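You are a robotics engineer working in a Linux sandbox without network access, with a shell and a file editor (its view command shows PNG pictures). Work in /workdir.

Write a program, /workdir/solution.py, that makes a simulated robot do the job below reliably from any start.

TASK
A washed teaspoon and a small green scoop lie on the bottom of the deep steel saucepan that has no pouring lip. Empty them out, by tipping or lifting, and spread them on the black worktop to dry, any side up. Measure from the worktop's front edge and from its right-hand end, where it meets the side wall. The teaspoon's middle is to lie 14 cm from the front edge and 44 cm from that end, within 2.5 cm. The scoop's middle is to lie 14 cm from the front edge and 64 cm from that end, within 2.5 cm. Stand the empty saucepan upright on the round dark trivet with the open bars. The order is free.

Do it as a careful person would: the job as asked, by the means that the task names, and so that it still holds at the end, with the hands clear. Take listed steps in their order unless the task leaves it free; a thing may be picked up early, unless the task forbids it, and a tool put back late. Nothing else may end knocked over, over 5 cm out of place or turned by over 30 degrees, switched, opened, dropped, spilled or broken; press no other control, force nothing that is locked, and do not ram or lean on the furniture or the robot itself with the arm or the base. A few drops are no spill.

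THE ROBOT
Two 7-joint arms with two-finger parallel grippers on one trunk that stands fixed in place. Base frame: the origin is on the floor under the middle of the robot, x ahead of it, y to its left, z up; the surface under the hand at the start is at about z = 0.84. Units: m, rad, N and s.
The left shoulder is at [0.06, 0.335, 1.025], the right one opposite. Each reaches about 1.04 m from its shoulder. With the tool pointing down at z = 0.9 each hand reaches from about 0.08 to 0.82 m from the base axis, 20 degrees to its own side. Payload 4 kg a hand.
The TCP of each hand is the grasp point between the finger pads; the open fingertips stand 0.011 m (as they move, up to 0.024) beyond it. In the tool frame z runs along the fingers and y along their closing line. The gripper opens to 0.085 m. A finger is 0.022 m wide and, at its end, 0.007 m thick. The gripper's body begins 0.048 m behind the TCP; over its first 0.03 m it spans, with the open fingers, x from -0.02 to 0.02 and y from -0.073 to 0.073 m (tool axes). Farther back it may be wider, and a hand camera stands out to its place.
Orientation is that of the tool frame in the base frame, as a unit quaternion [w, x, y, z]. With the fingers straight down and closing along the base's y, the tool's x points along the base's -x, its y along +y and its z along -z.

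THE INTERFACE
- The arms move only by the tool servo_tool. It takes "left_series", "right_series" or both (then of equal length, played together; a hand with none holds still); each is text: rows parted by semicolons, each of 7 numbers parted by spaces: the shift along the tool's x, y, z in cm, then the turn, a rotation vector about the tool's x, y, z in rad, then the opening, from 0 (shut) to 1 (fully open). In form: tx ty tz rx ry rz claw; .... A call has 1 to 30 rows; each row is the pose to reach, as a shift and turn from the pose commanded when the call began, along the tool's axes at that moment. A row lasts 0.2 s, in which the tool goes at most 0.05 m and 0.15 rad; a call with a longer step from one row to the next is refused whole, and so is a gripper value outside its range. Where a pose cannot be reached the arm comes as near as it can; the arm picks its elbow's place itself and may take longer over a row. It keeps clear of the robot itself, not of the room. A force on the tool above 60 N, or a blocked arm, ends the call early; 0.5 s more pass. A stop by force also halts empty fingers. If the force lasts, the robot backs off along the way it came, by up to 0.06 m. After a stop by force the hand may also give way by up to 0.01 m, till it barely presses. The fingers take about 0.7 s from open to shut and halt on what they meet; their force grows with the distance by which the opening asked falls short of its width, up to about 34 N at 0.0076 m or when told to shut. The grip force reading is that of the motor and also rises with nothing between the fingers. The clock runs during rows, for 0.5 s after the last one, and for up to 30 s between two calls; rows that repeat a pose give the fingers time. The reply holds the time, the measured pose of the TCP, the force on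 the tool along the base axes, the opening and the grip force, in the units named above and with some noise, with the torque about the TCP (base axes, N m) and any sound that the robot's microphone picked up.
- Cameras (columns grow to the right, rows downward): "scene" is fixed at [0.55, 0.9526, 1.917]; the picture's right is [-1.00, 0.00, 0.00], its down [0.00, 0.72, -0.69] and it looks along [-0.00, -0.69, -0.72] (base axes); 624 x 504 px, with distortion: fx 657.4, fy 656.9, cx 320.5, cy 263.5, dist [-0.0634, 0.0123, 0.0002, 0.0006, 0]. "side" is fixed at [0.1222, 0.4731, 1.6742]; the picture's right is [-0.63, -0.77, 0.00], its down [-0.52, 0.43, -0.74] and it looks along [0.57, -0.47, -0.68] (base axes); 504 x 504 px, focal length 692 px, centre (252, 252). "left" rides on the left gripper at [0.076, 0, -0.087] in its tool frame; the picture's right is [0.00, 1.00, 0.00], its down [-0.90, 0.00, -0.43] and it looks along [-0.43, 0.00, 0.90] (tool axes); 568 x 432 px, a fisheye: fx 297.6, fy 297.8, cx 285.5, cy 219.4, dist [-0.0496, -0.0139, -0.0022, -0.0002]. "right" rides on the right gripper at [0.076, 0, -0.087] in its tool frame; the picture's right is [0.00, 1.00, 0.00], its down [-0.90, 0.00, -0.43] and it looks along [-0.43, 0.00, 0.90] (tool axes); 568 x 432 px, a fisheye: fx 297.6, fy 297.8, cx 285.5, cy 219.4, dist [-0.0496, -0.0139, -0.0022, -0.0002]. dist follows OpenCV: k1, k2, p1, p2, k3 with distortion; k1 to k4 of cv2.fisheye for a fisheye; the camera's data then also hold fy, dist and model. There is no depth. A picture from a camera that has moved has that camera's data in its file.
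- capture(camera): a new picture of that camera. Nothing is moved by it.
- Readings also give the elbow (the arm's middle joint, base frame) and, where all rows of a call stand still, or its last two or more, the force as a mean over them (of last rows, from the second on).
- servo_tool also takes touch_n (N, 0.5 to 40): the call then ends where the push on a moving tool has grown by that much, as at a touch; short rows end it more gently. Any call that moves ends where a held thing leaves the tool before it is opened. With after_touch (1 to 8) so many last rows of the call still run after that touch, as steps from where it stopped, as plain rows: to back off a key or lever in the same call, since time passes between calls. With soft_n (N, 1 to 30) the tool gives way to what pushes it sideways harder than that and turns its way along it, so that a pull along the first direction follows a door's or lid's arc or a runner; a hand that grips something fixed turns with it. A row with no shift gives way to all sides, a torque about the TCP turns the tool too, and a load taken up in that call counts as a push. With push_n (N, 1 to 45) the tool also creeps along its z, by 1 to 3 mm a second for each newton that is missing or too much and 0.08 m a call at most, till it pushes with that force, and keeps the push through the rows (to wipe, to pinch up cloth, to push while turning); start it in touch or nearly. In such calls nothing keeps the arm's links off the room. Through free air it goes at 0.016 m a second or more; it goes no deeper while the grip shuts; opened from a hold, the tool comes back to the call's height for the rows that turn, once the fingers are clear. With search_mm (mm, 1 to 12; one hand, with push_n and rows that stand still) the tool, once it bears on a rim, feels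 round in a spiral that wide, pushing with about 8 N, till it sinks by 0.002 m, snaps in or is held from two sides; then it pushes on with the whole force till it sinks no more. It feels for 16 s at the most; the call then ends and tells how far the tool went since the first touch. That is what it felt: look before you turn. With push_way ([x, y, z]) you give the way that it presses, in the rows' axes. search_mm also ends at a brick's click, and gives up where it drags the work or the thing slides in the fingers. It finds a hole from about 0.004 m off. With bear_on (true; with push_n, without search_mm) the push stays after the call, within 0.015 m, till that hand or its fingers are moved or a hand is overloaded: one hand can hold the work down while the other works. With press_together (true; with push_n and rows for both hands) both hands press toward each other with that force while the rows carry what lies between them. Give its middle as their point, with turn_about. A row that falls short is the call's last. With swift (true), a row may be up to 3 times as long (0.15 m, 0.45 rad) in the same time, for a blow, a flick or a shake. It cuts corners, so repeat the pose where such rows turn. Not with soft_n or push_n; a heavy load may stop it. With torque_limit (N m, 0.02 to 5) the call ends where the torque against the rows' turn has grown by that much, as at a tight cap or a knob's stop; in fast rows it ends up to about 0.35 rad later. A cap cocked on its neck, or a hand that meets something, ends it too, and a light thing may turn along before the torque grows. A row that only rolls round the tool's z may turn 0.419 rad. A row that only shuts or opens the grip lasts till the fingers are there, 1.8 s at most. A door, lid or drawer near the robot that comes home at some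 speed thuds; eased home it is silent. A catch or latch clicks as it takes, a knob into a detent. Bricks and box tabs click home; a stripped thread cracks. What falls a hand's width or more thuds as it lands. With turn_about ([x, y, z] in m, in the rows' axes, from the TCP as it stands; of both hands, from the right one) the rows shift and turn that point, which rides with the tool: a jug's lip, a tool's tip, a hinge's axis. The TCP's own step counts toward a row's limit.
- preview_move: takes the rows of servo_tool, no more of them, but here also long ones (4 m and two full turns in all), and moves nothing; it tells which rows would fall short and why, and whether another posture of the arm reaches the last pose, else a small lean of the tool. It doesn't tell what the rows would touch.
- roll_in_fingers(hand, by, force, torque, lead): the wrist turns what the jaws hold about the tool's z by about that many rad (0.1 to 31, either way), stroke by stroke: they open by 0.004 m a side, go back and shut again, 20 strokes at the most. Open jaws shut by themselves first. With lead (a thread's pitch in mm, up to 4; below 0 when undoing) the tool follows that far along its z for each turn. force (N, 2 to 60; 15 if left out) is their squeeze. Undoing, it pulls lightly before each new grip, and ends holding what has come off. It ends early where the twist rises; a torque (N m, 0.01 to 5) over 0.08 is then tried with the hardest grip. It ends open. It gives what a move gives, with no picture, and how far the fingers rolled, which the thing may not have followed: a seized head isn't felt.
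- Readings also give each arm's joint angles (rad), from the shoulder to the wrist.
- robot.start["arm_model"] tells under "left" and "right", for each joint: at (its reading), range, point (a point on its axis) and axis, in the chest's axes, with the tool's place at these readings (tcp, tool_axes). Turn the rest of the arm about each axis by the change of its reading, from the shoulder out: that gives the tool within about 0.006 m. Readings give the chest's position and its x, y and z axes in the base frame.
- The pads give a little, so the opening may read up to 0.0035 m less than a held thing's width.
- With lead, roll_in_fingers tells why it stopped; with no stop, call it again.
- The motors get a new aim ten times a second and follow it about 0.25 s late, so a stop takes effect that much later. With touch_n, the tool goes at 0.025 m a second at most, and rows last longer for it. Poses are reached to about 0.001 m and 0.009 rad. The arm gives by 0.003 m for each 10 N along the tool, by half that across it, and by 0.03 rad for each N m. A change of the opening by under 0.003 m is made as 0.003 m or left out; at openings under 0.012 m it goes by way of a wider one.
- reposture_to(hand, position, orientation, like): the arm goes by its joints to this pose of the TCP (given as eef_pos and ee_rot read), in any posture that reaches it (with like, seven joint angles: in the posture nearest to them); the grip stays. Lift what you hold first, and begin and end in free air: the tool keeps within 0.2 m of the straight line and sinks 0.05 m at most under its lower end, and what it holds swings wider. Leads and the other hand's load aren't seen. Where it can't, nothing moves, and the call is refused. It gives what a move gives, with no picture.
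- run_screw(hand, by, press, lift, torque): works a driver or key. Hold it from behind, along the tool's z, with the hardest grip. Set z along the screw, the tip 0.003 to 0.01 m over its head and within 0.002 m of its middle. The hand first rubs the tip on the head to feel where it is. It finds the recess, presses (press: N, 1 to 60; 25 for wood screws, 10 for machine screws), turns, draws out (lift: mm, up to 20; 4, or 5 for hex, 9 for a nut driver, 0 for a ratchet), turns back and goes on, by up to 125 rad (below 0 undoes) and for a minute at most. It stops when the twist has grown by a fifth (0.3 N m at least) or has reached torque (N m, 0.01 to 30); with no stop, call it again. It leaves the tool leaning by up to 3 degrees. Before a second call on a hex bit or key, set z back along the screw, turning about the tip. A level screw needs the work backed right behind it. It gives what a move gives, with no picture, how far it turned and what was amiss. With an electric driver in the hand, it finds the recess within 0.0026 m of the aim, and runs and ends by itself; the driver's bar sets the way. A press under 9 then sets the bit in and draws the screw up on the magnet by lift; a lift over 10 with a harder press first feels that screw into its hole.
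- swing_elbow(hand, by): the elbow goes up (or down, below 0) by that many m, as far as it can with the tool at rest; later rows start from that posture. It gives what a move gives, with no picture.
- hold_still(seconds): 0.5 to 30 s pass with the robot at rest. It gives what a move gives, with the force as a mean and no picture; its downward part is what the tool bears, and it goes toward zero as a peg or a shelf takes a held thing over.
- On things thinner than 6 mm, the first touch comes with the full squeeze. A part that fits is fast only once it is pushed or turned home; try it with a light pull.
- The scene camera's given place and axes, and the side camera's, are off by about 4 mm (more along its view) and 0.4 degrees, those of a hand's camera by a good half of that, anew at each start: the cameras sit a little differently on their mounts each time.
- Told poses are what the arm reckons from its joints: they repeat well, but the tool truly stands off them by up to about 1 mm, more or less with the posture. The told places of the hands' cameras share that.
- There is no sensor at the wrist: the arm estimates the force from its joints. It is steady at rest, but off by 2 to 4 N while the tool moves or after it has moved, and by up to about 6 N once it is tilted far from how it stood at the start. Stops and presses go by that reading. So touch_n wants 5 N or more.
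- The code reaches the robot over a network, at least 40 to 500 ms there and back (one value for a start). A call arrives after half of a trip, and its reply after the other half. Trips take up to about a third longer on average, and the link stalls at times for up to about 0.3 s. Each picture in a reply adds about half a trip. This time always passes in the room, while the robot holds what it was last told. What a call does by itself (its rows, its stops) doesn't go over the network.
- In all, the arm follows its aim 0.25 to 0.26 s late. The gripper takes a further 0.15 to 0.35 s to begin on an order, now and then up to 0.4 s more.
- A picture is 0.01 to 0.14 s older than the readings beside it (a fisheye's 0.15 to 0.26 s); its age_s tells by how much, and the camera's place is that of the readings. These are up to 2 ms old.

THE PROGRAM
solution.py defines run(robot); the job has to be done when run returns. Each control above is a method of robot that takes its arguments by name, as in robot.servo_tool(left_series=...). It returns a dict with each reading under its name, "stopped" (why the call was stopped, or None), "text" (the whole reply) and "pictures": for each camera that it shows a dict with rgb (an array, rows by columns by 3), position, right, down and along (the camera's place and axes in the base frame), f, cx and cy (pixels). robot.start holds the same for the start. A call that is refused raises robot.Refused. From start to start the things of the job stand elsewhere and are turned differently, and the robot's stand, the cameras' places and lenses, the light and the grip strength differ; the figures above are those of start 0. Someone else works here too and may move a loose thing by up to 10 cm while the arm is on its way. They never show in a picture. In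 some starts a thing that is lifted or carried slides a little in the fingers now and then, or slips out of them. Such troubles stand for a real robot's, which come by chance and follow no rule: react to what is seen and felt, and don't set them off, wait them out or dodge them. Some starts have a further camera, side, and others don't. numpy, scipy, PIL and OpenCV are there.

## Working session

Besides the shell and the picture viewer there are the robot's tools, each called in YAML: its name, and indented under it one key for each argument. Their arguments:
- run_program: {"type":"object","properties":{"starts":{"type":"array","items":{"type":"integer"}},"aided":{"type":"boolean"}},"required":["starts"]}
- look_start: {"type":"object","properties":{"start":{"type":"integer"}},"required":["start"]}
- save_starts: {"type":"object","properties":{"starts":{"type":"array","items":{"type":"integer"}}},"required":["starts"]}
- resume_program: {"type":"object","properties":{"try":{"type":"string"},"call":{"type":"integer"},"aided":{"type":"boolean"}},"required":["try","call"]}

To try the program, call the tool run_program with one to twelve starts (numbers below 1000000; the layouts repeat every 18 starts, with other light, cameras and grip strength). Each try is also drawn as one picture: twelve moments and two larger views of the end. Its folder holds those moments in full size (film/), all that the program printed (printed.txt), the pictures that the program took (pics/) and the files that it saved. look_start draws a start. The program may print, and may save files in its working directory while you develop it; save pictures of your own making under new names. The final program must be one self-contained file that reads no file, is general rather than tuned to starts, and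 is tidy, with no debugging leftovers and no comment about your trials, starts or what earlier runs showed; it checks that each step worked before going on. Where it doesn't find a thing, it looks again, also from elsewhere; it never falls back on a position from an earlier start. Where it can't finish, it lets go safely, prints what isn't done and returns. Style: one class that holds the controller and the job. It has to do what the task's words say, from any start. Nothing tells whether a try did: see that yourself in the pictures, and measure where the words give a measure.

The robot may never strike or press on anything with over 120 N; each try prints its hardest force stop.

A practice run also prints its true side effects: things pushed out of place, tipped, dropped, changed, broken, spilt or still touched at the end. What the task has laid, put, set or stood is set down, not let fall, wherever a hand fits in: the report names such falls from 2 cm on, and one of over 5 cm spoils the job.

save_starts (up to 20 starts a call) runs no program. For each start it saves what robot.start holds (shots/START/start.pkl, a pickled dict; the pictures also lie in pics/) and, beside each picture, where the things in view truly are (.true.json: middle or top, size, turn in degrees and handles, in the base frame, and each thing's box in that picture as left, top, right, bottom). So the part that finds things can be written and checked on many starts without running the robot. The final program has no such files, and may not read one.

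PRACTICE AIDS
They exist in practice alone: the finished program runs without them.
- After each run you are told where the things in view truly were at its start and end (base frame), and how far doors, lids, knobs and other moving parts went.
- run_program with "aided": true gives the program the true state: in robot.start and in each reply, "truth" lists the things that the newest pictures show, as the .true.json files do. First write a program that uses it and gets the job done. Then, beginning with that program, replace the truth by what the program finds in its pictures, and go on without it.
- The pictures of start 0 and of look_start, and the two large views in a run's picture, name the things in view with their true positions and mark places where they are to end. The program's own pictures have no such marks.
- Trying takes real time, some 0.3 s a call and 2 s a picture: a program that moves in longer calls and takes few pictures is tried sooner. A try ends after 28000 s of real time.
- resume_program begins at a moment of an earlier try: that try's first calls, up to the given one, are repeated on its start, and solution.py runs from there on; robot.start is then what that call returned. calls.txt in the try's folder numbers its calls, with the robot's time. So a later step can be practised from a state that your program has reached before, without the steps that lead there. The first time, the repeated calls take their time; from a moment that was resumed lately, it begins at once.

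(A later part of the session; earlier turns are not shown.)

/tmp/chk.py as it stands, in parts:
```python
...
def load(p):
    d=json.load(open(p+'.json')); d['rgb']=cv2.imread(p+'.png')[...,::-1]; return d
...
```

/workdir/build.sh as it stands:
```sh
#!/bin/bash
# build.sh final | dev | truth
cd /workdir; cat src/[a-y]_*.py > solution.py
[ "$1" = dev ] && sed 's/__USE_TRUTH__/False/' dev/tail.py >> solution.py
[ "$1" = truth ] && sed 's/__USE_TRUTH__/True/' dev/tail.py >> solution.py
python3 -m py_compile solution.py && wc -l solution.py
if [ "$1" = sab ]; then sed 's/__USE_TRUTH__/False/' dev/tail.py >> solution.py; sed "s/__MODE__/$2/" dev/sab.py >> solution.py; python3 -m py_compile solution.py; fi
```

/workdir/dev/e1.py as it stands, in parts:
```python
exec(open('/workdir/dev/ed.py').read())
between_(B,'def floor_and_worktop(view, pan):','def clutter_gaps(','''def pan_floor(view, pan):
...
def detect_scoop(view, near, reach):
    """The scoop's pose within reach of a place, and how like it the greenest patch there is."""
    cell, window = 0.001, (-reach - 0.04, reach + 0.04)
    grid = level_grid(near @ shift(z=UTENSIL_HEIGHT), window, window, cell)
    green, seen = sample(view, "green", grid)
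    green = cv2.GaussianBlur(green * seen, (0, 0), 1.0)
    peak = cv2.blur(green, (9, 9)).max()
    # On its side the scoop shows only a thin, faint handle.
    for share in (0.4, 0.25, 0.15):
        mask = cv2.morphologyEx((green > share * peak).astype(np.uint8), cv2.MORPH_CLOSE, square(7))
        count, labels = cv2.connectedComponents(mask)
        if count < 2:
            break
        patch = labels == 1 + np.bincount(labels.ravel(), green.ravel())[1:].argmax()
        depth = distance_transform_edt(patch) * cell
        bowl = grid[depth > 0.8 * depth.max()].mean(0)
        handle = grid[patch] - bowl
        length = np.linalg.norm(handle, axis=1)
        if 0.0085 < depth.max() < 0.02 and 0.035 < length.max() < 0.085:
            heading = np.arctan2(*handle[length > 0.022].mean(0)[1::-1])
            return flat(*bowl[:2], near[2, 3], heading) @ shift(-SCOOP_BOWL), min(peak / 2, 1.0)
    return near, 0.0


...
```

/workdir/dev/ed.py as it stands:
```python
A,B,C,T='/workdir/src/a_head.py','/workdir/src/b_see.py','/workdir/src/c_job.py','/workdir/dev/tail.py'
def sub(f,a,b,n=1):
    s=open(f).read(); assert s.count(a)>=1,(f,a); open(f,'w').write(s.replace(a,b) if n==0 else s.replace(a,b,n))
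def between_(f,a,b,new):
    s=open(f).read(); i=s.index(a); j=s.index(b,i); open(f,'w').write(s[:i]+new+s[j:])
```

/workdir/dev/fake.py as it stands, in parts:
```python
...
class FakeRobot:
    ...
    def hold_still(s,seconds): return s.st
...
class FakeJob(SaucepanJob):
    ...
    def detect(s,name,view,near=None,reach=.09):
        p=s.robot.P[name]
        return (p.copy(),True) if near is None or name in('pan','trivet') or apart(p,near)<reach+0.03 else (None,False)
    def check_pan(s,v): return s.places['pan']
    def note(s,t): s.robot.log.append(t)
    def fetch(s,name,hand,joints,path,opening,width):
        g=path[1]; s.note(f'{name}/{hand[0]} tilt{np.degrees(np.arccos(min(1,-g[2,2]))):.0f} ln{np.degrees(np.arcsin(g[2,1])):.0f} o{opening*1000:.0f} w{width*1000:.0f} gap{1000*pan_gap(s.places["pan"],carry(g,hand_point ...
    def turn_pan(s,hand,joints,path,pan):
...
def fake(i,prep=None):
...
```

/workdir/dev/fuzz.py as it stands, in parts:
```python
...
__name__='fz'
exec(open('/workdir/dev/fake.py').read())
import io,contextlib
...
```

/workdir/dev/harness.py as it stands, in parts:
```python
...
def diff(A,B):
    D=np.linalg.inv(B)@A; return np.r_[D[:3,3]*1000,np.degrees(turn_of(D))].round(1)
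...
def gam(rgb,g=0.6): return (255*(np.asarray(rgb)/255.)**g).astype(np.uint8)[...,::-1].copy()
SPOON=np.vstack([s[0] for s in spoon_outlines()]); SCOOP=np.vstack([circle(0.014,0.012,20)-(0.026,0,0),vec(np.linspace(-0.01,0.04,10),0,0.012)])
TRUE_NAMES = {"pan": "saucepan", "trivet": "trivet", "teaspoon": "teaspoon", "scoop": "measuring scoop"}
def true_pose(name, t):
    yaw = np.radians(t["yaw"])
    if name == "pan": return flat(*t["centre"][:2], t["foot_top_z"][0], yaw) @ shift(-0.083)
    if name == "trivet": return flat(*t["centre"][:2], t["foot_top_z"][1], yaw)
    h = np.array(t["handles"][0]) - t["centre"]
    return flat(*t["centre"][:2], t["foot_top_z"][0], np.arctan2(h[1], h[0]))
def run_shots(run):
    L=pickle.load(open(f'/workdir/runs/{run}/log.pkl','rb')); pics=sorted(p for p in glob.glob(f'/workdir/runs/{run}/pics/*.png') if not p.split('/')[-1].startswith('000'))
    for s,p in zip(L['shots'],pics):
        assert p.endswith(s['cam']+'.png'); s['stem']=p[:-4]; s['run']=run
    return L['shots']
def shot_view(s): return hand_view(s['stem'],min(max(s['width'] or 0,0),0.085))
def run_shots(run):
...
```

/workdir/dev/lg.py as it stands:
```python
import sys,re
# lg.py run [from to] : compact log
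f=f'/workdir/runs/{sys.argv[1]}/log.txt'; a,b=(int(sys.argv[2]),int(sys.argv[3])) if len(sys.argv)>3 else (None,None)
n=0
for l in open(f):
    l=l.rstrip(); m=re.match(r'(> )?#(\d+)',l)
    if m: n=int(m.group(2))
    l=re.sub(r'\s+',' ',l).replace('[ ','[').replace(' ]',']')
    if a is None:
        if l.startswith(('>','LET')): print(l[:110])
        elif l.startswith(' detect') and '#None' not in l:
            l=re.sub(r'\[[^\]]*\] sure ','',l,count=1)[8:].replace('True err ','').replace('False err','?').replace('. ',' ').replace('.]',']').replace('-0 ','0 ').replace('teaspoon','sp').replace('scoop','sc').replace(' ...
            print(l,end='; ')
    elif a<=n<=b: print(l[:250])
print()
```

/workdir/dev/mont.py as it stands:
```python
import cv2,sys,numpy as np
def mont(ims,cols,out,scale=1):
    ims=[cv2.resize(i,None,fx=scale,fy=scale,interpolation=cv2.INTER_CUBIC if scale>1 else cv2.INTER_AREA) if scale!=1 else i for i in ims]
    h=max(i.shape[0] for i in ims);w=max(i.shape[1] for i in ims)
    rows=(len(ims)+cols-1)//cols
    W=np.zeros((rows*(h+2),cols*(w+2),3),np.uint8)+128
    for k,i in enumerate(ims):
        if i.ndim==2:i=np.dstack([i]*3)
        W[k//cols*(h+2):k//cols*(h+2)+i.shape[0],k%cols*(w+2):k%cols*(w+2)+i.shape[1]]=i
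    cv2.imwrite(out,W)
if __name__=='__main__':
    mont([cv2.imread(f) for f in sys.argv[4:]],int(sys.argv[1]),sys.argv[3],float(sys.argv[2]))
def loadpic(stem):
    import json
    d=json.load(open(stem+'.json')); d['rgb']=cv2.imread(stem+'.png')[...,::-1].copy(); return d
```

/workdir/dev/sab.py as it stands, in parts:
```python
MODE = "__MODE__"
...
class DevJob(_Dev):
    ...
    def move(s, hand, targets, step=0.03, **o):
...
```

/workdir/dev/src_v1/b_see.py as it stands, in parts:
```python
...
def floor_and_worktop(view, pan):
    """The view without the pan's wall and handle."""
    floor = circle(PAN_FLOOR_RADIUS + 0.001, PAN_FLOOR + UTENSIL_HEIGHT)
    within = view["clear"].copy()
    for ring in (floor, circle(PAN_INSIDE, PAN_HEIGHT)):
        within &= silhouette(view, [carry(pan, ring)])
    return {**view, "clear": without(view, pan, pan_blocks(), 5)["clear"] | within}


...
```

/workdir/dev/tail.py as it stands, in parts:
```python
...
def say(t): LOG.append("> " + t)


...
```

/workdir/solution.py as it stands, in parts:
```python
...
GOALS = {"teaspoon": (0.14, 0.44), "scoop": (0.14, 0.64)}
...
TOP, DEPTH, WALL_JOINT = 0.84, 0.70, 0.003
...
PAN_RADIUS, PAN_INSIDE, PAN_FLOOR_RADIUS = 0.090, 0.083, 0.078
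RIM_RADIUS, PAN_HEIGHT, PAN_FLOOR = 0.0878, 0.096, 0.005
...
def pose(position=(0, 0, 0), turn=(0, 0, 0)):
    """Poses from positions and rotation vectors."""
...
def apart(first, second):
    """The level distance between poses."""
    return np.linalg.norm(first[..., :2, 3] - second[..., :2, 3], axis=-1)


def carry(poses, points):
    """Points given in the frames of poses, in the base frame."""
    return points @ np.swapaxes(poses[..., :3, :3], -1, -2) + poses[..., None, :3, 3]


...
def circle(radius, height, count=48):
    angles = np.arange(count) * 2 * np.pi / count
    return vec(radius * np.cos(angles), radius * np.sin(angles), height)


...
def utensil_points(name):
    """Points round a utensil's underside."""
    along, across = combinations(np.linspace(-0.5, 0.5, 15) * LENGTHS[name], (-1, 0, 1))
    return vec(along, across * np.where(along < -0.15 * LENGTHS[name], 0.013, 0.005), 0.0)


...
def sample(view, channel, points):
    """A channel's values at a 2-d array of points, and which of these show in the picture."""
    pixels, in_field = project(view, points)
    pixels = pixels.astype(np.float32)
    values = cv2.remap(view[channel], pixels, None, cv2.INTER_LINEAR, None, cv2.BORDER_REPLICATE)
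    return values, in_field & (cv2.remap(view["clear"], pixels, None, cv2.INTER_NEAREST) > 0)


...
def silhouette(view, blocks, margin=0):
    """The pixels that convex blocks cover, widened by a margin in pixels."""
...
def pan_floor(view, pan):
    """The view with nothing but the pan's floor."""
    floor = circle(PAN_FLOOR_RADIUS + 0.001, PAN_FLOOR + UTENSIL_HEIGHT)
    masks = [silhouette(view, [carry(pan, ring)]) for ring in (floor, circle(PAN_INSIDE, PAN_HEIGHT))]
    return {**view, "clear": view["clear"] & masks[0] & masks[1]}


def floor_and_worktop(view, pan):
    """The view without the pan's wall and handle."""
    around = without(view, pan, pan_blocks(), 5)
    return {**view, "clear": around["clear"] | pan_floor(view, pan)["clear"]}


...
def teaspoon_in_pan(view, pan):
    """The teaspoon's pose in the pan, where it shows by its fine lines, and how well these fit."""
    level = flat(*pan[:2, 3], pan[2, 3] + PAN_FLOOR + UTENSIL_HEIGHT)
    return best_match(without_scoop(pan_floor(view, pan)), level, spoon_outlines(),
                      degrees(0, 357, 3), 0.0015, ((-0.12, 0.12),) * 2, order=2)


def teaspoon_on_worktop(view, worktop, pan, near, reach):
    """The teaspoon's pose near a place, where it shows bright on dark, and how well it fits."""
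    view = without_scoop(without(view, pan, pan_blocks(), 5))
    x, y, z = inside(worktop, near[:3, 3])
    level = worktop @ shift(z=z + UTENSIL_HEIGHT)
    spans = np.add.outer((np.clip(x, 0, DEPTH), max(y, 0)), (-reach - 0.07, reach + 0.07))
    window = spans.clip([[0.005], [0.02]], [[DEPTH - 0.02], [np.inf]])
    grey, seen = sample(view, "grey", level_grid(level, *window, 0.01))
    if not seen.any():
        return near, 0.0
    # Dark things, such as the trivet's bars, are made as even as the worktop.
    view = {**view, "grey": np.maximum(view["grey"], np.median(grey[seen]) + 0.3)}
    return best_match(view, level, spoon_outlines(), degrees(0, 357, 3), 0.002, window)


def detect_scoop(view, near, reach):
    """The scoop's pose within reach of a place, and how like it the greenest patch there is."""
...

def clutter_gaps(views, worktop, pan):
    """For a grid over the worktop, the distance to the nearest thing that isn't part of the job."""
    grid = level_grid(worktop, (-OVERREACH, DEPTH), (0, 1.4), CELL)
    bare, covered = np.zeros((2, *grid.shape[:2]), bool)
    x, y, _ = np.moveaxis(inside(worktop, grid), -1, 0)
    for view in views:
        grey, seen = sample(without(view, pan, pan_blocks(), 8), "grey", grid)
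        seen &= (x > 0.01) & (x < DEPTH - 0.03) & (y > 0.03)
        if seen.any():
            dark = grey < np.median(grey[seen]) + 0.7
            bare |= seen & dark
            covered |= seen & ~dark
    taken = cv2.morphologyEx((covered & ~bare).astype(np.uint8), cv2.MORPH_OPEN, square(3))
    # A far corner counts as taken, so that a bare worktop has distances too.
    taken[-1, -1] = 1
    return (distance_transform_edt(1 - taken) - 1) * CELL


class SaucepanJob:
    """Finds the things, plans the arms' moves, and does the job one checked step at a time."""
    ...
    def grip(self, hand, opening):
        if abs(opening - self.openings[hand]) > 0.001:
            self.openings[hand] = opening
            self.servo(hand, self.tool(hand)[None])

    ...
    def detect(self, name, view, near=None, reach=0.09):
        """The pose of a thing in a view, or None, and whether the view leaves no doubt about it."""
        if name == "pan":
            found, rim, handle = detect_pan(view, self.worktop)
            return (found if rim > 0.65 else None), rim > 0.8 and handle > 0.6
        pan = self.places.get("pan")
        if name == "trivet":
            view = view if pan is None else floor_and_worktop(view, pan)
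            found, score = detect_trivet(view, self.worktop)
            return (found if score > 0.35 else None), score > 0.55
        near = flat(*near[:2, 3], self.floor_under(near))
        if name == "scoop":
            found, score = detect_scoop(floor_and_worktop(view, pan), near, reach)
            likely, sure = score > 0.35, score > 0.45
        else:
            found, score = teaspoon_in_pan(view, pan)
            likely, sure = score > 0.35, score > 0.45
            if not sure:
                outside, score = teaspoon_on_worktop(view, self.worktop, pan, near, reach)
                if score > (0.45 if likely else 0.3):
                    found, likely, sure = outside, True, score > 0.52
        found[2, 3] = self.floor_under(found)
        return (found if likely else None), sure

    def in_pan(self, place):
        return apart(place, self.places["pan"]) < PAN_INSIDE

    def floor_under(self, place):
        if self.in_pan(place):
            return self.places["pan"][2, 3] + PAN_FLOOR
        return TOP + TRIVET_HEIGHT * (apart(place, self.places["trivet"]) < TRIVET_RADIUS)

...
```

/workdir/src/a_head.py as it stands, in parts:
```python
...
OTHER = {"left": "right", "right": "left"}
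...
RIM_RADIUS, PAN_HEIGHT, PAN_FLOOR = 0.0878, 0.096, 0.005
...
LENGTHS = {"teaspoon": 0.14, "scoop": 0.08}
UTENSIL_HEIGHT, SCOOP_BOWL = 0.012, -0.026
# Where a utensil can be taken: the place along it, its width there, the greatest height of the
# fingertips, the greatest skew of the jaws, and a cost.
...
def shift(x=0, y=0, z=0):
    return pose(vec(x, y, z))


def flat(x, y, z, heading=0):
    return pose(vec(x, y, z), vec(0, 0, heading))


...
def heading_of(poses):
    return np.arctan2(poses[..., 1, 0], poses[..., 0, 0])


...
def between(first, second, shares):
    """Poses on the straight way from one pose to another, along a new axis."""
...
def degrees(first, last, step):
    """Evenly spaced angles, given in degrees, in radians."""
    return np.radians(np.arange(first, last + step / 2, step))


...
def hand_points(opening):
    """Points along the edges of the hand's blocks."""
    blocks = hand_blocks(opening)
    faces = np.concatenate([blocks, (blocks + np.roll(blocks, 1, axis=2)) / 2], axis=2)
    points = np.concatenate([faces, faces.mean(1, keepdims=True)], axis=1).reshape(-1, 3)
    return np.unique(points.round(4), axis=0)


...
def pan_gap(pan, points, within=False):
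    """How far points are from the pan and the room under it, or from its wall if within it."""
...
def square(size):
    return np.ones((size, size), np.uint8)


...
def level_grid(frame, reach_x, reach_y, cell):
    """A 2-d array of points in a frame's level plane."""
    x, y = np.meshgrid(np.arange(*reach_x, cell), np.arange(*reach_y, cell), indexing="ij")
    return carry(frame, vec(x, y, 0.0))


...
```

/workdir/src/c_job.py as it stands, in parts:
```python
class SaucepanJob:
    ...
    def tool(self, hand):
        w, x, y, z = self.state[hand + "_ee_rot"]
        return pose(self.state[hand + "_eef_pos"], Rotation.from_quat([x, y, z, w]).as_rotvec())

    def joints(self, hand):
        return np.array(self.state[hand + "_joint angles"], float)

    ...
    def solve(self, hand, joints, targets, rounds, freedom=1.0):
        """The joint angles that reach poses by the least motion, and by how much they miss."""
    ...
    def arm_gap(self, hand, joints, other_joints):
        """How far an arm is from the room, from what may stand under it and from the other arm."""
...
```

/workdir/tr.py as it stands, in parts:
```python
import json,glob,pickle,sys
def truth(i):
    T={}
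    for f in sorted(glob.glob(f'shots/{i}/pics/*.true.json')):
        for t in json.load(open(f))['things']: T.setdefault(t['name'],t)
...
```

```bash
cd /workdir && cat > dev/e2.py <<'E'
exec(open('/workdir/dev/ed.py').read())
sub(B,'''    masks = [silhouette(view, [carry(pan, ring)]) for ring in (floor, circle(PAN_INSIDE, PAN_HEIGHT))]
    return {**view, "clear": view["clear"] & masks[0] & masks[1]}
''','''    within = view["clear"].copy()
    for ring in (floor, circle(PAN_INSIDE, PAN_HEIGHT)):
        within &= silhouette(view, [carry(pan, ring)])
    return {**view, "clear": within}
''')
sub(B,'''def clutter_gaps(''','''def rated(sighting, likely, sure):
    """A pose with its score rescaled: the thing may be there above 0, and is there above 1."""
    found, score = sighting
    return found, (score - likely) / (sure - likely)


def clutter_gaps(''')
between_(C,'''        if name == "scoop":
            found, score = detect_scoop''','    def in_pan(self, place):','''        if name == "scoop":
            sightings = [rated(detect_scoop(floor_and_worktop(view, pan), near, reach), 0.35, 0.45)]
        else:
            sightings = [rated(teaspoon_in_pan(view, pan), 0.35, 0.45),
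                         rated(teaspoon_outside(view, self.worktop, pan, near, reach), 0.3, 0.52)]
        found, rating = max(sightings, key=lambda sighting: sighting[1])
        found[2, 3] = self.floor_under(found)
        return (found if rating > 0 else None), rating > 1

''')
sub(B,'def teaspoon_on_worktop(','def teaspoon_outside(')
F='/workdir/dev/fake.py'
sub(F,'def note(s,t)','def say(s,t)'); sub(F,'s.note(','s.say(',0)
sub(F,'path,opening,width):\n        g=path[1];','path,opening,grip):\n        width=grip[1]; g=path[1];'); sub(F,'super().fetch(name,hand,joints,path,opening,width)','super().fetch(name,hand,joints,path,opening,grip)')
E
python3 dev/e2.py && ./build.sh final && awk 'length>100' solution.py
cat > dev/dt.py <<'E'
import os; os.environ['OMP_NUM_THREADS']='1'
exec(open('/workdir/dev/harness.py').read()); cv2.setNumThreads(1)
from multiprocessing import Pool
def job(s):
    J=SaucepanJob.__new__(SaucepanJob); J.worktop=s['worktop']; J.places=dict(s['places']); T=s['truth']
    if J.worktop is None or 'saucepan' not in T or 'trivet' not in J.places or T['saucepan']['tilt']>2: return []
    J.places['pan']=pan=true_pose('pan',T['saucepan']); v=shot_view(s); out=[]
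    ax=v['axes'].T@np.array([0,-0.17,1]); spot=pose(v['place']+ax*(TOP-v['place'][2])/ax[2])
    for name in GOALS:
        f,sure=J.detect(name,v,spot,0.16); t=T.get(TRUE_NAMES[name]); tp=t and true_pose(name,t)
        vis=t and sample(floor_and_worktop(v,pan),'grey',carry(tp[None],utensil_points(name)+(0,0,0.008)))[1].mean()
        out.append(dict(name=name,stem=s['stem'],found=f is not None,sure=sure,off=t and apart(tp,spot),vis=vis,inpan=t and apart(tp,pan)<0.083,err=diff(f,tp) if t and f is not None else None,tilt=t and t['tilt'],fin=f is not None and apart(f,pan)<0.083))
    return out
if __name__=='__main__':
    stems={r['stem'] for r in pickle.load(open('/workdir/dev/fh2.pkl','rb'))}; S=[]
    for p in sorted(glob.glob('/workdir/runs/*/log.pkl')):
        try: S+=[s for s in run_shots(p.split('/')[-2]) if s['stem'] in stems]
        except Exception as e: pass
    with Pool(2) as p: R=sum(p.map(job,S,8),[])
    pickle.dump(R,open('/workdir/dev/dt.pkl','wb')); print(len(R))
E
cat > dev/dt2.py <<'E'
import pickle,numpy as np
np.set_printoptions(precision=1,suppress=True,linewidth=200)
R=pickle.load(open('/workdir/dev/dt.pkl','rb')); ok=lambda r:r['err'] is not None and np.hypot(*r['err'][:2])<25
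for name in ('teaspoon','scoop'):
    X=[r for r in R if r['name']==name]
    for lab,sel in (('in centred',lambda r:r['inpan'] and r['off']<0.07 and r['vis']>0.75),('out centred',lambda r:r['off'] and not r['inpan'] and r['off']<0.06 and r['vis']>0.9),('out off',lambda r:r['off'] and not r['inpan'] and 0.06<r['off']<0.18 and r['vis']>0.9)):
        Y=[r for r in X if sel(r)]; G=[r for r in Y if ok(r) and r['sure']]
        print(name,lab,len(Y),'found',sum(map(ok,Y)),'sure',len(G),'maxerr',np.abs([r['err'] for r in G])[:,[0,1,5]].max(0) if G else '',[ (r['stem'][14:],r['tilt']) for r in Y if 'centred' in lab and not(ok(r) and r['sure'])][:6])
    F=[r for r in X if r['found'] and not ok(r)]; print('  false hints',len(F),'of',len(X),'sure:',[(r['stem'][14:],r['fin'],None if r['err'] is None else r['err'][:2]) for r in F if r['sure']][:8])
E
time python3 dev/dt.py; python3 dev/dt2.py
```

```text
1424 solution.py
Still running in the background as job /tmp/bash_jobs.1000/0e98c95b452e (pid 7984).
```

```bash
cd /workdir && cat dev/gt.sh; head -30 dev/griptest.py | cut -c1-220; sed -n 80,92p runs/035_start15/calls.txt | cut -c1-100
```

```text
#!/bin/bash
# gt.sh "python settings"
cd /workdir; (cat src/a_head.py src/b_see.py src/c_job.py; echo; echo 'WHAT="teaspoon"; SEED=0; HOME=(0.0,-0.02)'; echo "$1"; cat dev/griptest.py) > solution.py


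np.set_printoptions(precision=1, suppress=True, linewidth=200)
class Test(SaucepanJob):
    def __init__(s, robot):
        s.robot = robot; s.state = robot.start; s.h = "left"
        s.openings = {h: min(s.width(h), FULL_OPENING) for h in HANDS}
        s.out = open("grip.txt", "w")
    def truth(s):
        for _ in range(2):
            t = [t for t in s.robot.capture(camera=s.h).get("truth", []) if t["name"] == WHAT]
            if t: return t[0]
            s.move(s.h, shift(z=0.05) @ s.tool(s.h))
    def place(s, t):
        d = np.array(t["handles"][0]) - t["centre"]; yaw = np.radians(t["yaw"])
        if np.cos(yaw - np.arctan2(d[1], d[0])) < 0: yaw += np.pi
        return flat(*t["centre"][:2], TOP, yaw)
    def rel(s, t):
        return 1000 * inside(s.tool(s.h), np.array(t["handles"][0]))
    def grasp(s, place, along, width, tilt, lean, twist=0.0):
        opening = width + 0.018
        flip = 0 if np.cos(heading_of(place) - heading_of(s.home)) > 0 else np.pi
        hold = flat(along, 0, 0.008, s.flip + flip + twist) @ aim(0, tilt, lean)
        lowest = carry(hold, np.vstack([hand_points(opening), hand_points(width)]))[:, 2].min()
        hold = hold @ shift(z=(lowest - 0.001) / -hold[2, 2]); grasp = place @ hold; h = s.h
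        s.openings[h] = opening
        s.go(h, [shift(z=0.05) @ grasp, shift(z=0.012) @ grasp], 0.025)
        s.move(h, shift(z=-0.005) @ grasp, 0.0015, touch_n=6)
        low = [carry(grasp, hand_points(span))[:, 2].min() for span in (opening, width)]
        height = s.tool(h)[2, 3] + max(low[0] - low[1] + 0.0005, -0.0015)
80 195.1 s servo_tool
81 195.9 s servo_tool
82 197.3 s servo_tool
83 199.6 s servo_tool
84 201.4 s servo_tool
85 202.9 s servo_tool
86 204.5 s hold_still
87 204.7 s capture
88 205.9 s hold_still
89 209.3 s reposture_to
90 210.7 s servo_tool
91 210.9 s capture
92 214.0 s reposture_to
```

```bash
cd /workdir && cat /tmp/bash_jobs.1000/0e98c95b452e/stdout
```

```text
1424 solution.py
1212
teaspoon in centred 49 found 49 sure 48 maxerr [9.  6.5 6. ] [('021_start15/pics/021_right', 0)]
teaspoon out centred 50 found 50 sure 50 maxerr [6.9 3.7 3.7] []
teaspoon out off 15 found 15 sure 7 maxerr [13.7  7.3  3.4] []
  false hints 113 of 606 sure: [('018_start3/pics/145_right', np.False_, array([-383.1, -278.7]))]
scoop in centred 150 found 150 sure 150 maxerr [ 23.3   9.5 176. ] []
scoop out centred 49 found 49 sure 49 maxerr [5.6 4.3 3.7] []
scoop out off 54 found 6 sure 6 maxerr [ 2.4 10.8  5.7] []
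  false hints 14 of 606 sure: [('011_start0/pics/104_left', np.False_, array([32.4, -7.9])), ('012_start10/pics/080_left', np.False_, array([ 126.3, -336.3])), ('018_start10/pics/089_left', np.False_, array([ 137.5, -331.7])), ('018_start3/pics/147_right', np.False_, array([210.3,  41.1])), ('018_start6/pics/232_right', np.False_, array([-17.8, -27.8])), ('019_start12/pics/121_right', np.False_, array([29.1, -6.1])), ('019_start8/pics/100_left', np.False_, array([37.2,  4.8])), ('019_start8/pics/143_left', np.False_, array([ 25.9, -14. ]))]
```

```bash
cd /workdir && cat > dev/dt3.py <<'E'
exec(open('/workdir/dev/harness.py').read())
R=pickle.load(open('/workdir/dev/dt.pkl','rb')); ok=lambda r:r['err'] is not None and np.hypot(*r['err'][:2])<25
X=[r for r in R if r['name']=='scoop']
A_=[r for r in X if r['inpan'] and r['off']<0.07 and r['vis']>0.75 and (np.hypot(*r['err'][:2])>10 or abs(r['err'][5])>14)]
B_=[r for r in X if r['off'] and not r['inpan'] and 0.06<r['off']<0.18 and r['vis']>0.9 and not r['found']]
F_=[r for r in X if r['found'] and not ok(r) and r['sure']]
print([(r['stem'][14:],r['tilt'],r['err'][[0,1,5]].tolist()) for r in A_]); print(len(B_),len({r['stem'].split('/')[3] for r in B_}),[ (r['stem'][14:],round(float(r['off']),2)) for r in B_[::8]]); print([(r['stem'][14:],round(float(r['off'] or 0),2),round(float(r['vis'] or 0),1)) for r in F_])
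mont([gam(loadpic(r['stem'])['rgb'],0.8) for r in A_[:2]+B_[::16][:3]+F_[1:4]],4,'/workdir/dev/o.png',0.6)
E
python3 dev/dt3.py
```

```text
[('035_start14/pics/529_left', 84, [4.3, -9.5, 3.7]), ('035_start15/pics/120_left', 0, [-17.3, -5.1, -176.0]), ('035_start15/pics/172_left', 0, [23.3, -8.2, -2.2])]
48 1 [('035_start14/pics/632_left', 0.16), ('035_start14/pics/701_right', 0.16), ('035_start14/pics/774_left', 0.16), ('035_start14/pics/841_right', 0.16), ('035_start14/pics/911_right', 0.16), ('035_start14/pics/979_right', 0.16)]
[('011_start0/pics/104_left', 0.21, 0.7), ('012_start10/pics/080_left', 0.19, 0.2), ('018_start10/pics/089_left', 0.2, 0.2), ('018_start3/pics/147_right', 0.21, 0.4), ('018_start6/pics/232_right', 0.2, 0.8), ('019_start12/pics/121_right', 0.2, 0.9), ('019_start8/pics/100_left', 0.21, 0.8), ('019_start8/pics/143_left', 0.2, 1.0), ('020_start5/pics/446_right', 0.2, 1.0), ('021_start17/pics/139_left', 0.16, 0.1), ('021_start17/pics/224_right', 0.2, 1.0), ('027_start2012/pics/081_left', 0.2, 0.9), ('035_start14/pics/387_left', 0.04, 0.4), ('035_start15/pics/180_right', 0.0, 0.7)]
```

View /workdir/dev/o.png

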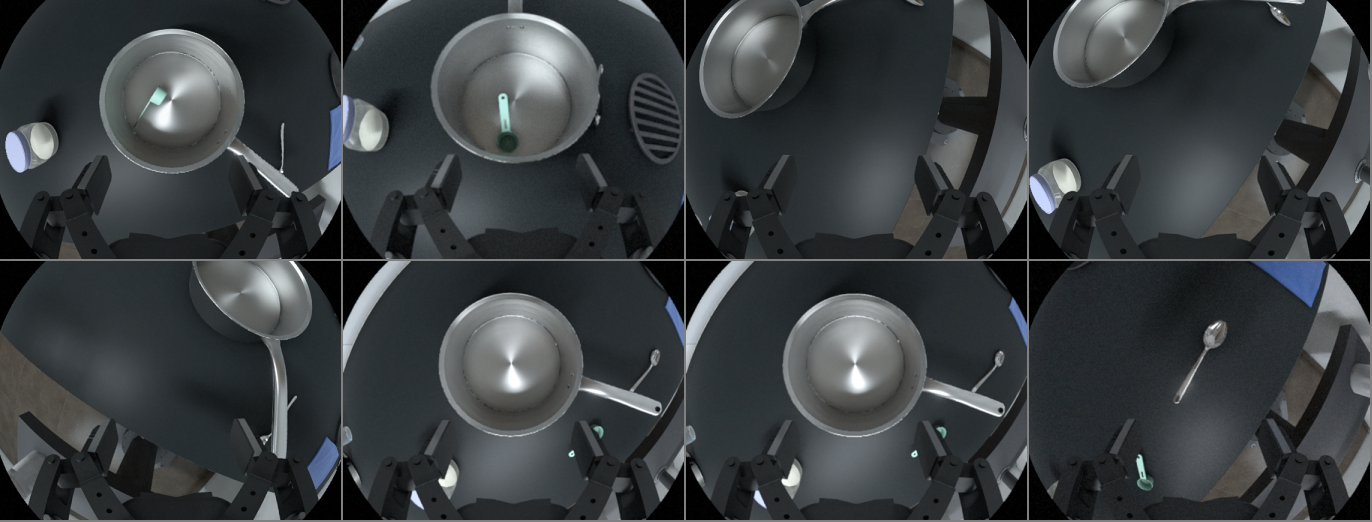

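```bash
cd /workdir && cat > dev/dt4.py <<'E'
exec(open('/workdir/dev/harness.py').read())
R=pickle.load(open('/workdir/dev/dt.pkl','rb'))
stems={r['stem'] for r in R if r['name']=='scoop' and r['off'] is not None and r['off']<0.07 and r['vis']>0.6}; S=[]
for p in sorted(glob.glob('/workdir/runs/*/log.pkl')):
    try: S+=[s for s in run_shots(p.split('/')[-2]) if s['stem'] in stems or (s['run']=='035_start14' and 326<s['n']<364 and s['truth'].get('measuring scoop'))]
    except Exception as e: pass
out=[]
for s in S:
    T=s['truth']; pan=true_pose('pan',T['saucepan']); t=T['measuring scoop']; tp=true_pose('scoop',t); v=floor_and_worktop(shot_view(s),pan)
    if apart(pose(v['place']),tp)>0.16: continue
    near=flat(*tp[:2,3],pan[2,3]+0.005 if apart(tp,pan)<0.083 else TOP); cell=0.001
    grid=level_grid(near@shift(z=UTENSIL_HEIGHT),(-.1,.1),(-.1,.1),cell); green,seen=sample(v,'green',grid); green=cv2.GaussianBlur(green*seen,(0,0),1.0); peak=cv2.blur(green,(9,9)).max(); row=[]
    for share in (0.4,0.3,0.22,0.15,0.1):
        mask=cv2.morphologyEx((green>share*peak).astype(np.uint8),cv2.MORPH_CLOSE,square(7)); count,labels=cv2.connectedComponents(mask)
        patch=labels==1+np.bincount(labels.ravel(),green.ravel())[1:].argmax(); depth=distance_transform_edt(patch)*cell; bowl=grid[depth>0.8*depth.max()].mean(0); handle=grid[patch]-bowl; length=np.linalg.norm(handle,axis=1)
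        hd=np.arctan2(*handle[length>0.022].mean(0)[1::-1]) if (length>0.022).any() else 0; e=diff(flat(*bowl[:2],0,hd)@shift(-SCOOP_BOWL),tp)
        row.append((1000*depth.max(),1000*length.max(),np.hypot(*e[:2]),abs(e[5])))
    out.append((s['stem'][14:],t['tilt'],np.array(row),apart(tp,pan)<0.083))
pickle.dump(out,open('/workdir/dev/dt4.pkl','wb'))
np.set_printoptions(precision=0)
n=0
for st,tilt,row,_ in out:
    if not(8.5<row[0,0]<20 and 35<row[0,1]<85) or row[0,2]>9 or row[0,3]>14:
        n+=1
        if n<22: print(st[4:].replace('/pics',''),tilt,' '.join('%d/%d:%d,%d'%tuple(r) for r in row))
print(len(out),n); A=np.array([o[2] for o in out if o[1]<20]); print(np.percentile(A,[2,50,98],axis=0).transpose(1,2,0).reshape(5,-1))
E
python3 dev/dt4.py
```

```text
start14/374_left 84 12/15:39,77 13/49:7,5 13/63:6,7 14/65:5,7 14/66:4,10
start14/376_left 84 13/34:8,0 14/60:6,6 15/68:5,8 15/69:4,10 16/69:4,12
start14/378_left 84 10/22:11,2 11/23:11,0 12/33:10,1 13/62:6,5 14/63:6,4
start14/380_left 84 98/167:68,94 100/172:69,100 101/172:70,100 101/173:70,100 101/173:69,100
start14/385_left 84 12/26:6,8 13/50:4,12 14/68:4,11 14/69:4,11 16/66:3,12
start14/387_left 84 9/23:11,2 10/23:11,1 11/25:4,35 12/34:41,107 13/37:20,28
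start14/408_left 84 12/25:10,1 13/31:9,0 13/62:6,6 14/64:5,8 15/65:4,11
start14/410_left 84 13/22:9,0 13/25:10,0 14/65:7,7 14/68:6,8 14/69:5,11
start14/529_left 84 10/36:10,4 11/41:10,5 11/44:9,5 12/46:9,5 12/48:9,6
start15/047_left 1 7/50:15,177 12/66:3,0 13/67:3,0 14/67:3,0 14/67:2,1
start15/050_left 1 7/30:13,179 11/67:3,0 13/67:3,0 13/67:3,0 13/67:3,0
start15/055_left 1 11/61:10,4 13/68:4,4 14/55:17,5 15/53:20,5 16/53:21,4
start15/120_left 0 8/51:20,0 13/68:5,1 14/68:4,0 14/68:4,1 15/69:4,1
start15/155_left 0 7/41:26,171 13/67:3,0 14/68:3,0 14/68:3,0 15/68:3,1
start15/168_left 0 7/53:13,176 13/67:3,0 14/67:3,0 14/67:3,0 15/67:3,0
start15/172_left 0 8/44:25,2 10/56:14,1 16/44:25,50 19/44:22,96 20/47:20,106
start15/180_right 0 10/32:33,69 13/37:35,17 14/37:35,23 19/40:34,20 21/38:33,36
start15/228_left 0 7/44:23,179 13/67:3,0 14/67:4,1 14/67:3,1 15/67:3,1
start15/362_left 0 8/41:26,170 13/67:4,0 14/68:4,0 15/67:4,1 15/68:3,1
203 19
[[  8.  15.  17.  43.  65.  69.   1.   2.  25.   0.   0. 174.]
 [ 13.  16.  17.  60.  67.  70.   1.   2.   6.   0.   0.   3.]
 [ 13.  16.  18.  63.  68.  71.   1.   2.   8.   0.   0.   5.]
 [ 14.  16.  20.  52.  68.  76.   1.   2.  23.   0.   1.  19.]
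 [ 15.  17.  33.  47.  69. 152.   0.   3.  47.   0.   1. 160.]]
```

```bash
cd /workdir && python3 - <<'E'
import pickle,numpy as np
out=pickle.load(open('dev/dt4.pkl','rb'))
for lab,idx,d0 in (('v1',[0],15),('best4',[0,1,2,3],15),('best4 d14',[0,1,2,3],14),('best5',[0,1,2,3,4],15)):
    E=[];rej=[];bad=[];M=[]
    for st,tilt,row,inp in out:
        r=row[idx]; m=np.hypot((r[:,0]-d0)/6,(r[:,1]-67)/28); b=r[m.argmin()]
        if m.min()>=1: rej.append(st[4:].replace('/pics','')); continue
        E.append(b[2:]); M.append(m.min())
        if b[2]>8 or b[3]>13: bad.append((st[4:].replace('/pics',''),int(b[2]),int(b[3]),round(float(m.min()),2)))
    print(lab,np.percentile(E,[50,90,98],axis=0).T.round(1).tolist(),np.percentile(M,[50,90,98]).round(2),'rej',len(rej),rej[:4],'bad',bad)
E
```

```text
v1 [[2.3, 4.5, 6.4], [0.5, 2.5, 9.0]] [0.21 0.33 0.49] rej 19 ['start14/374_left', 'start14/376_left', 'start14/378_left', 'start14/380_left'] bad [('start15/055_left', 10, 4, 0.69)]
best4 [[2.6, 5.0, 6.9], [0.6, 3.8, 8.8]] [0.11 0.25 0.37] rej 3 ['start14/380_left', 'start14/387_left', 'start15/180_right'] bad [('start14/529_left', 9, 5, 0.89), ('start15/172_left', 14, 1, 0.84)]
best4 d14 [[2.6, 5.0, 6.9], [0.6, 3.5, 8.9]] [0.21 0.38 0.45] rej 3 ['start14/380_left', 'start14/387_left', 'start15/180_right'] bad [('start14/529_left', 9, 5, 0.81), ('start15/172_left', 14, 1, 0.7)]
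best5 [[2.6, 4.9, 7.0], [0.6, 4.0, 10.1]] [0.1  0.24 0.34] rej 3 ['start14/380_left', 'start14/387_left', 'start15/180_right'] bad [('start14/529_left', 9, 6, 0.83), ('start15/172_left', 14, 1, 0.84)]
```

```bash
cd /workdir && cat > dev/e3.py <<'E'
exec(open('/workdir/dev/ed.py').read())
between_(B,'    # On its side the scoop shows only','def rated(','''    found, score, least_misfit = near, 0.0, 1.0
    # A bowl in shadow, or a handle seen edge on, is less green than the rest.
    for share in (0.4, 0.3, 0.22, 0.15):
        mask = cv2.morphologyEx((green > share * peak).astype(np.uint8), cv2.MORPH_CLOSE, square(7))
        count, labels = cv2.connectedComponents(mask)
        if count < 2:
            break
        patch = labels == 1 + np.bincount(labels.ravel(), green.ravel())[1:].argmax()
        depth = distance_transform_edt(patch) * cell
        bowl = grid[depth > 0.8 * depth.max()].mean(0)
        handle = grid[patch] - bowl
        length = np.linalg.norm(handle, axis=1)
        misfit = np.hypot((depth.max() - SCOOP_RADIUS) / 0.006, (length.max() - SCOOP_TAIL) / 0.028)
        if misfit < least_misfit:
            heading = np.arctan2(*handle[length > 0.022].mean(0)[1::-1])
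            found = flat(*bowl[:2], near[2, 3], heading) @ shift(-SCOOP_BOWL)
            score, least_misfit = min(peak / 2, 1.0), misfit
    return found, score


''')
sub(A,'''UTENSIL_HEIGHT, SCOOP_BOWL = 0.012, -0.026
''','''UTENSIL_HEIGHT = 0.012
# The scoop's bowl: the place of its middle, its radius, and how far off the handle ends.
SCOOP_BOWL, SCOOP_RADIUS, SCOOP_TAIL = -0.026, 0.015, 0.067
''')
E
python3 dev/e3.py; cat >> dev/sab.py <<'E'


if "L" in MODE:
    MOST_MISHAPS = 8
    _Dev3 = DevJob
    class DevJob(_Dev3):
        slopes = [int(x) for x in MODE.split("L")[1].split(",")]
        def go(s, hand, targets, step=0.03, **o):
            f = sys._getframe(1)
            while f.f_code.co_name == "go": f = f.f_back
            if f.f_code.co_name == "fetch" and step == 0.025 and f.f_locals["name"] == "teaspoon" and s.slopes:
                th = np.radians(s.slopes.pop(0)); pan = s.places["pan"]; place = s.places["teaspoon"]; hold = np.linalg.inv(place) @ f.f_locals["grasp"]
                tip = 0.084 - min(0.091 / np.tan(th), 0.138 * np.cos(th))
                best = None
                for turn in degrees(-180, 170, 10):
                    psi = heading_of(place) + turn
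                    end = flat(*pan[:2, 3], pan[2, 3] + PAN_FLOOR - 0.002, psi) @ shift(tip) @ pose(turn=(0, -th, 0)) @ shift(0.07)
                    high = shift(z=0.1) @ end; path = np.concatenate([between(s.tool(hand), high @ hold, np.linspace(0, 1, 12)), between(high @ hold, end @ hold, np.linspace(0, 1, 5))])
                    q = s.joints(hand); ok = 9
                    for P in path:
                        q, e = s.solve(hand, q, P, 6); lo, hi = s.arms[hand]["range"].T
                        ok = min(ok, np.minimum(q - lo, hi - q).min() - 100 * e, 10 * s.arm_gap(hand, q, s.joints(OTHER[hand])) + 0.2)
                    gap = pan_gap(pan, carry(path[-5:], hand_points(0.03)), True).min()
                    sc = min(ok, 0.3) + min(gap, 0.01) * 50 - 0.02 * abs(turn)
                    if best is None or sc > best[0]: best = (sc, path, ok, gap)
                say(f"LEAN plan {best[0]:.2f} ok{best[2]:.2f} gap{best[3]:.3f}")
                super().move(hand, best[1][:12], 0.025); super().move(hand, best[1][12:], 0.005, touch_n=6)
                s.grip(hand, 0.03); super().move(hand, [s.tool(hand) @ shift(z=-0.04), shift(z=0.08) @ s.tool(hand) @ shift(z=-0.04)], 0.01)
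                t = {t["name"]: t for t in s.robot.capture(camera=hand)["truth"]}.get("teaspoon")
                say(f"LEAN {np.degrees(th):.0f} -> " + (f"r{np.hypot(*(t['centre'][:2] - pan[:2, 3])):.3f} z{np.array(t['foot_top_z']) - TOP} tilt{t['tilt']} mis{s.mishaps}" if t else "unseen"))
                s.mishaps = 0
                raise RuntimeError("sabotage lean")
            return super().go(hand, targets, step, **o)
E
./build.sh sab L30,45,55; awk 'length>100' src/*.py
```

```text
1429 solution.py
```

run_program:
  starts: [14]
  aided: true

```text
start 14: the program ran to its end; ended at 467 s after 183 calls; force stops 0; side effects: none; picture: runs/036_start14/film.png
truly, at the start (base frame, m): teaspoon middle [0.76, 0.1, 0.852], turned -90.0 degrees; black stone worktop top [0.74, 0.35, 0.84], turned -90.0 degrees; measuring scoop middle [0.71, 0.126, 0.854], turned -90.0 degrees; saucepan middle [0.823, 0.1, 0.889], turned 0.0 degrees; trivet middle [0.95, -0.211, 0.849], turned -48.0 degrees; dish cloth middle [0.503, -0.388, 0.843], its own corners [[0.419, -0.298, 0.843], [0.413, -0.467, 0.843], [0.582, -0.474, 0.844], [0.587, -0.305, 0.843]], 100% lying open; kettle plug middle [0.526, -0.507, 1.028], turned 180.0 degrees; side wall socket switch middle [0.572, -0.517, 1.04], turned to 0.0 degrees (shut 0.0, open 10.0); kettle base middle [0.67, -0.415, 0.852], turned -28.0 degrees
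truly, at the end (base frame, m): teaspoon middle [0.544, -0.097, 0.847], turned -127.0 degrees; black stone worktop top [0.74, 0.35, 0.84], turned -90.0 degrees; measuring scoop middle [0.538, 0.099, 0.849], turned 118.0 degrees; saucepan middle [0.864, -0.223, 0.907], turned -173.0 degrees; trivet middle [0.95, -0.211, 0.849], turned -48.0 degrees; kettle plug middle [0.526, -0.507, 1.028], turned 180.0 degrees; side wall socket switch middle [0.572, -0.517, 1.04], turned to 0.0 degrees (shut 0.0, open 10.0); dish cloth middle [0.503, -0.388, 0.843], its own corners [[0.419, -0.298, 0.843], [0.413, -0.467, 0.843], [0.582, -0.474, 0.844], [0.587, -0.305, 0.843]], 100% lying open; kettle base middle [0.67, -0.415, 0.852], turned -28.0 degrees; jar lid middle [0.695, 0.358, 0.943], turned -90.0 degrees; kettle cord middle [0.684, -0.509, 0.864]
truly, parts that move: side wall socket switch turns from 0 (shut) to 10 (open) degrees: 0 at the start, 0 to 0 on the way, 0 at the end; top drawer slides from 0 (shut) to 567 (open) mm: 0 at the start, 0 to 0 on the way, 0 at the end; left food cupboard door turns from 0 (shut) to 108 (open) degrees: 0 at the start, 0 to 0 on the way, 0 at the end
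Trouble: sabotage lean.
Trouble: sabotage lean.
Trouble: sabotage lean.
All is in place.
```

```bash
cd /workdir && python3 dev/lg.py 036_start14 | cut -c1-260
```

```text
tr #5 [1 -2 0 -180]; pan #8 [2 1 3 -0]; PAN z0.840 tilt0/0; sp #8 [1 -1 0 3]; sc #8 [1 -2 0 -0]; > #8 fetch teaspoon/l tilt13 ln-12 o25 w7 gap13
ck #11 0.97 4; sp #11 [1 -1 0 0]; > LEAN plan 0.48 ok0.44 gap0.004
> LEAN 30 -> r0.009 z[0.002 0.023] tilt13 mis0
LET GO sabotage lean
pan #26 [2 1 3 -1]; PAN z0.840 tilt0/0; sp #26 [3 -4 3 3]; sc #26 [2 -1 0 -0]; > #26 fetch teaspoon/l tilt25 ln5 o50 w8 gap9
ck #29 0.90 3; sp #29 [4 0 3 0]; > LEAN plan -0.41 ok0.32 gap-0.014
> LEAN 45 -> r0.022 z[-0.003 0.107] tilt44 mis1
LET GO sabotage lean
pan #44 [1 3 3 -1]; PAN z0.840 tilt0/0; sp #44 ? [12 3 8 6]; sp #46 ? [14 -4 8 -3]; sp #50 ? [-13 -18 8 156]; sp #53 [12 6 8 15]; sc #44 [3 1 0 -0]; > #53 fetch teaspoon/l tilt24 ln0 o37 w7 gap11
ck #57 0.90 1; sp #57 ? [33 8 8 -12]; > LEAN plan -1.84 ok-0.00 gap-0.037
> LEAN 55 -> r0.040 z[0.001 0.099] tilt143 mis1
LET GO sabotage lean
pan #72 [1 3 4 -0]; PAN z0.840 tilt0/0; sp #72 [9 -2 4 -2]; sc #72 [3 0 0 0]; > #72 turn/l at-170 tilt12 by-133 to[0.735 0.095]
ck #75 0.98 4; ck #77 0.92 4; pan #90 [-2 1 4 -1]; PAN z0.840 tilt0/0; sp #90 [13 -6 3 -5]; sc #90 [1 4 0 -0]; > #90 fetch scoop/l tilt27 ln-23 o30 w12 gap13
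ck #93 0.95 3; sc #93 -; sc #106 [0 3 0 -1]; pan #108 [-3 1 4 -1]; PAN z0.840 tilt0/0; sp #108 [15 -3 3 0]; > #108 turn/l at-50 tilt0 by-21 to[0.735 0.103]
ck #111 0.86 6; ck #113 0.44 9; pan #123 [-2 1 3 1]; PAN z0.840 tilt0/0; sp #123 [13 -3 3 0]; > #123 fetch teaspoon/l tilt6 ln-6 o35 w5 gap5
ck #126 0.95 2; sp #126 [14 -1 3 0]; sp #139 [1 -2 0 -0]; pan #141 [-2 1 3 1]; PAN z0.840 tilt0/0; tr #141 -; tr #144 [1 -2 0 180]; > #144 carry/r by-24
ck #147 0.97 4; ck #149 0.95 4; sag 1.0 t1 f0.878; tr #152 [-8 -5 0 178]; sag 1.0 t0 f0.885; tr #154 [-5 -3 0 179]; sag 1.0 t0 f0.884; tr #156 [-5 -2 0 -180]; sag 0.8 t0 f0.884; tr #158 [-5 -2 0 179]; sag 1.0 t1 f0.882; tr #160 [-3 -1 0 178]; sag 1.2 t0 f0.885
```

```bash
cd /workdir && cat > dev/rs.sh <<'E'
#!/bin/bash
# rs.sh START : dev build that can be resumed
cd /workdir; ./build.sh dev
python3 - $1 >> solution.py <<'P'
import pickle,sys,numpy as np,json
d=pickle.load(open(f'/workdir/shots/{sys.argv[1]}/start.pkl','rb'))
print("\nARM =",json.dumps(d['arm_model'],default=lambda a:np.asarray(a).tolist()))
print('''
MOST_MISHAPS = 9
_run = run
class Shim:
    def __init__(s, r):
        s.r = r; s.Refused = r.Refused; st = dict(r.hold_still(seconds=0.5)); pics = {}
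        for c in ("left", "right", "scene"):
            rep = r.capture(camera=c); pics.update(rep["pictures"])
        s.start = {**st, "pictures": pics, "arm_model": ARM, "truth": rep.get("truth")}
    def __getattr__(s, k): return getattr(s.r, k)
def run(robot): _run(Shim(robot))
''')
P
python3 -m py_compile solution.py
E
chmod +x dev/rs.sh; dev/rs.sh 15
```

```text
1533 solution.py
```

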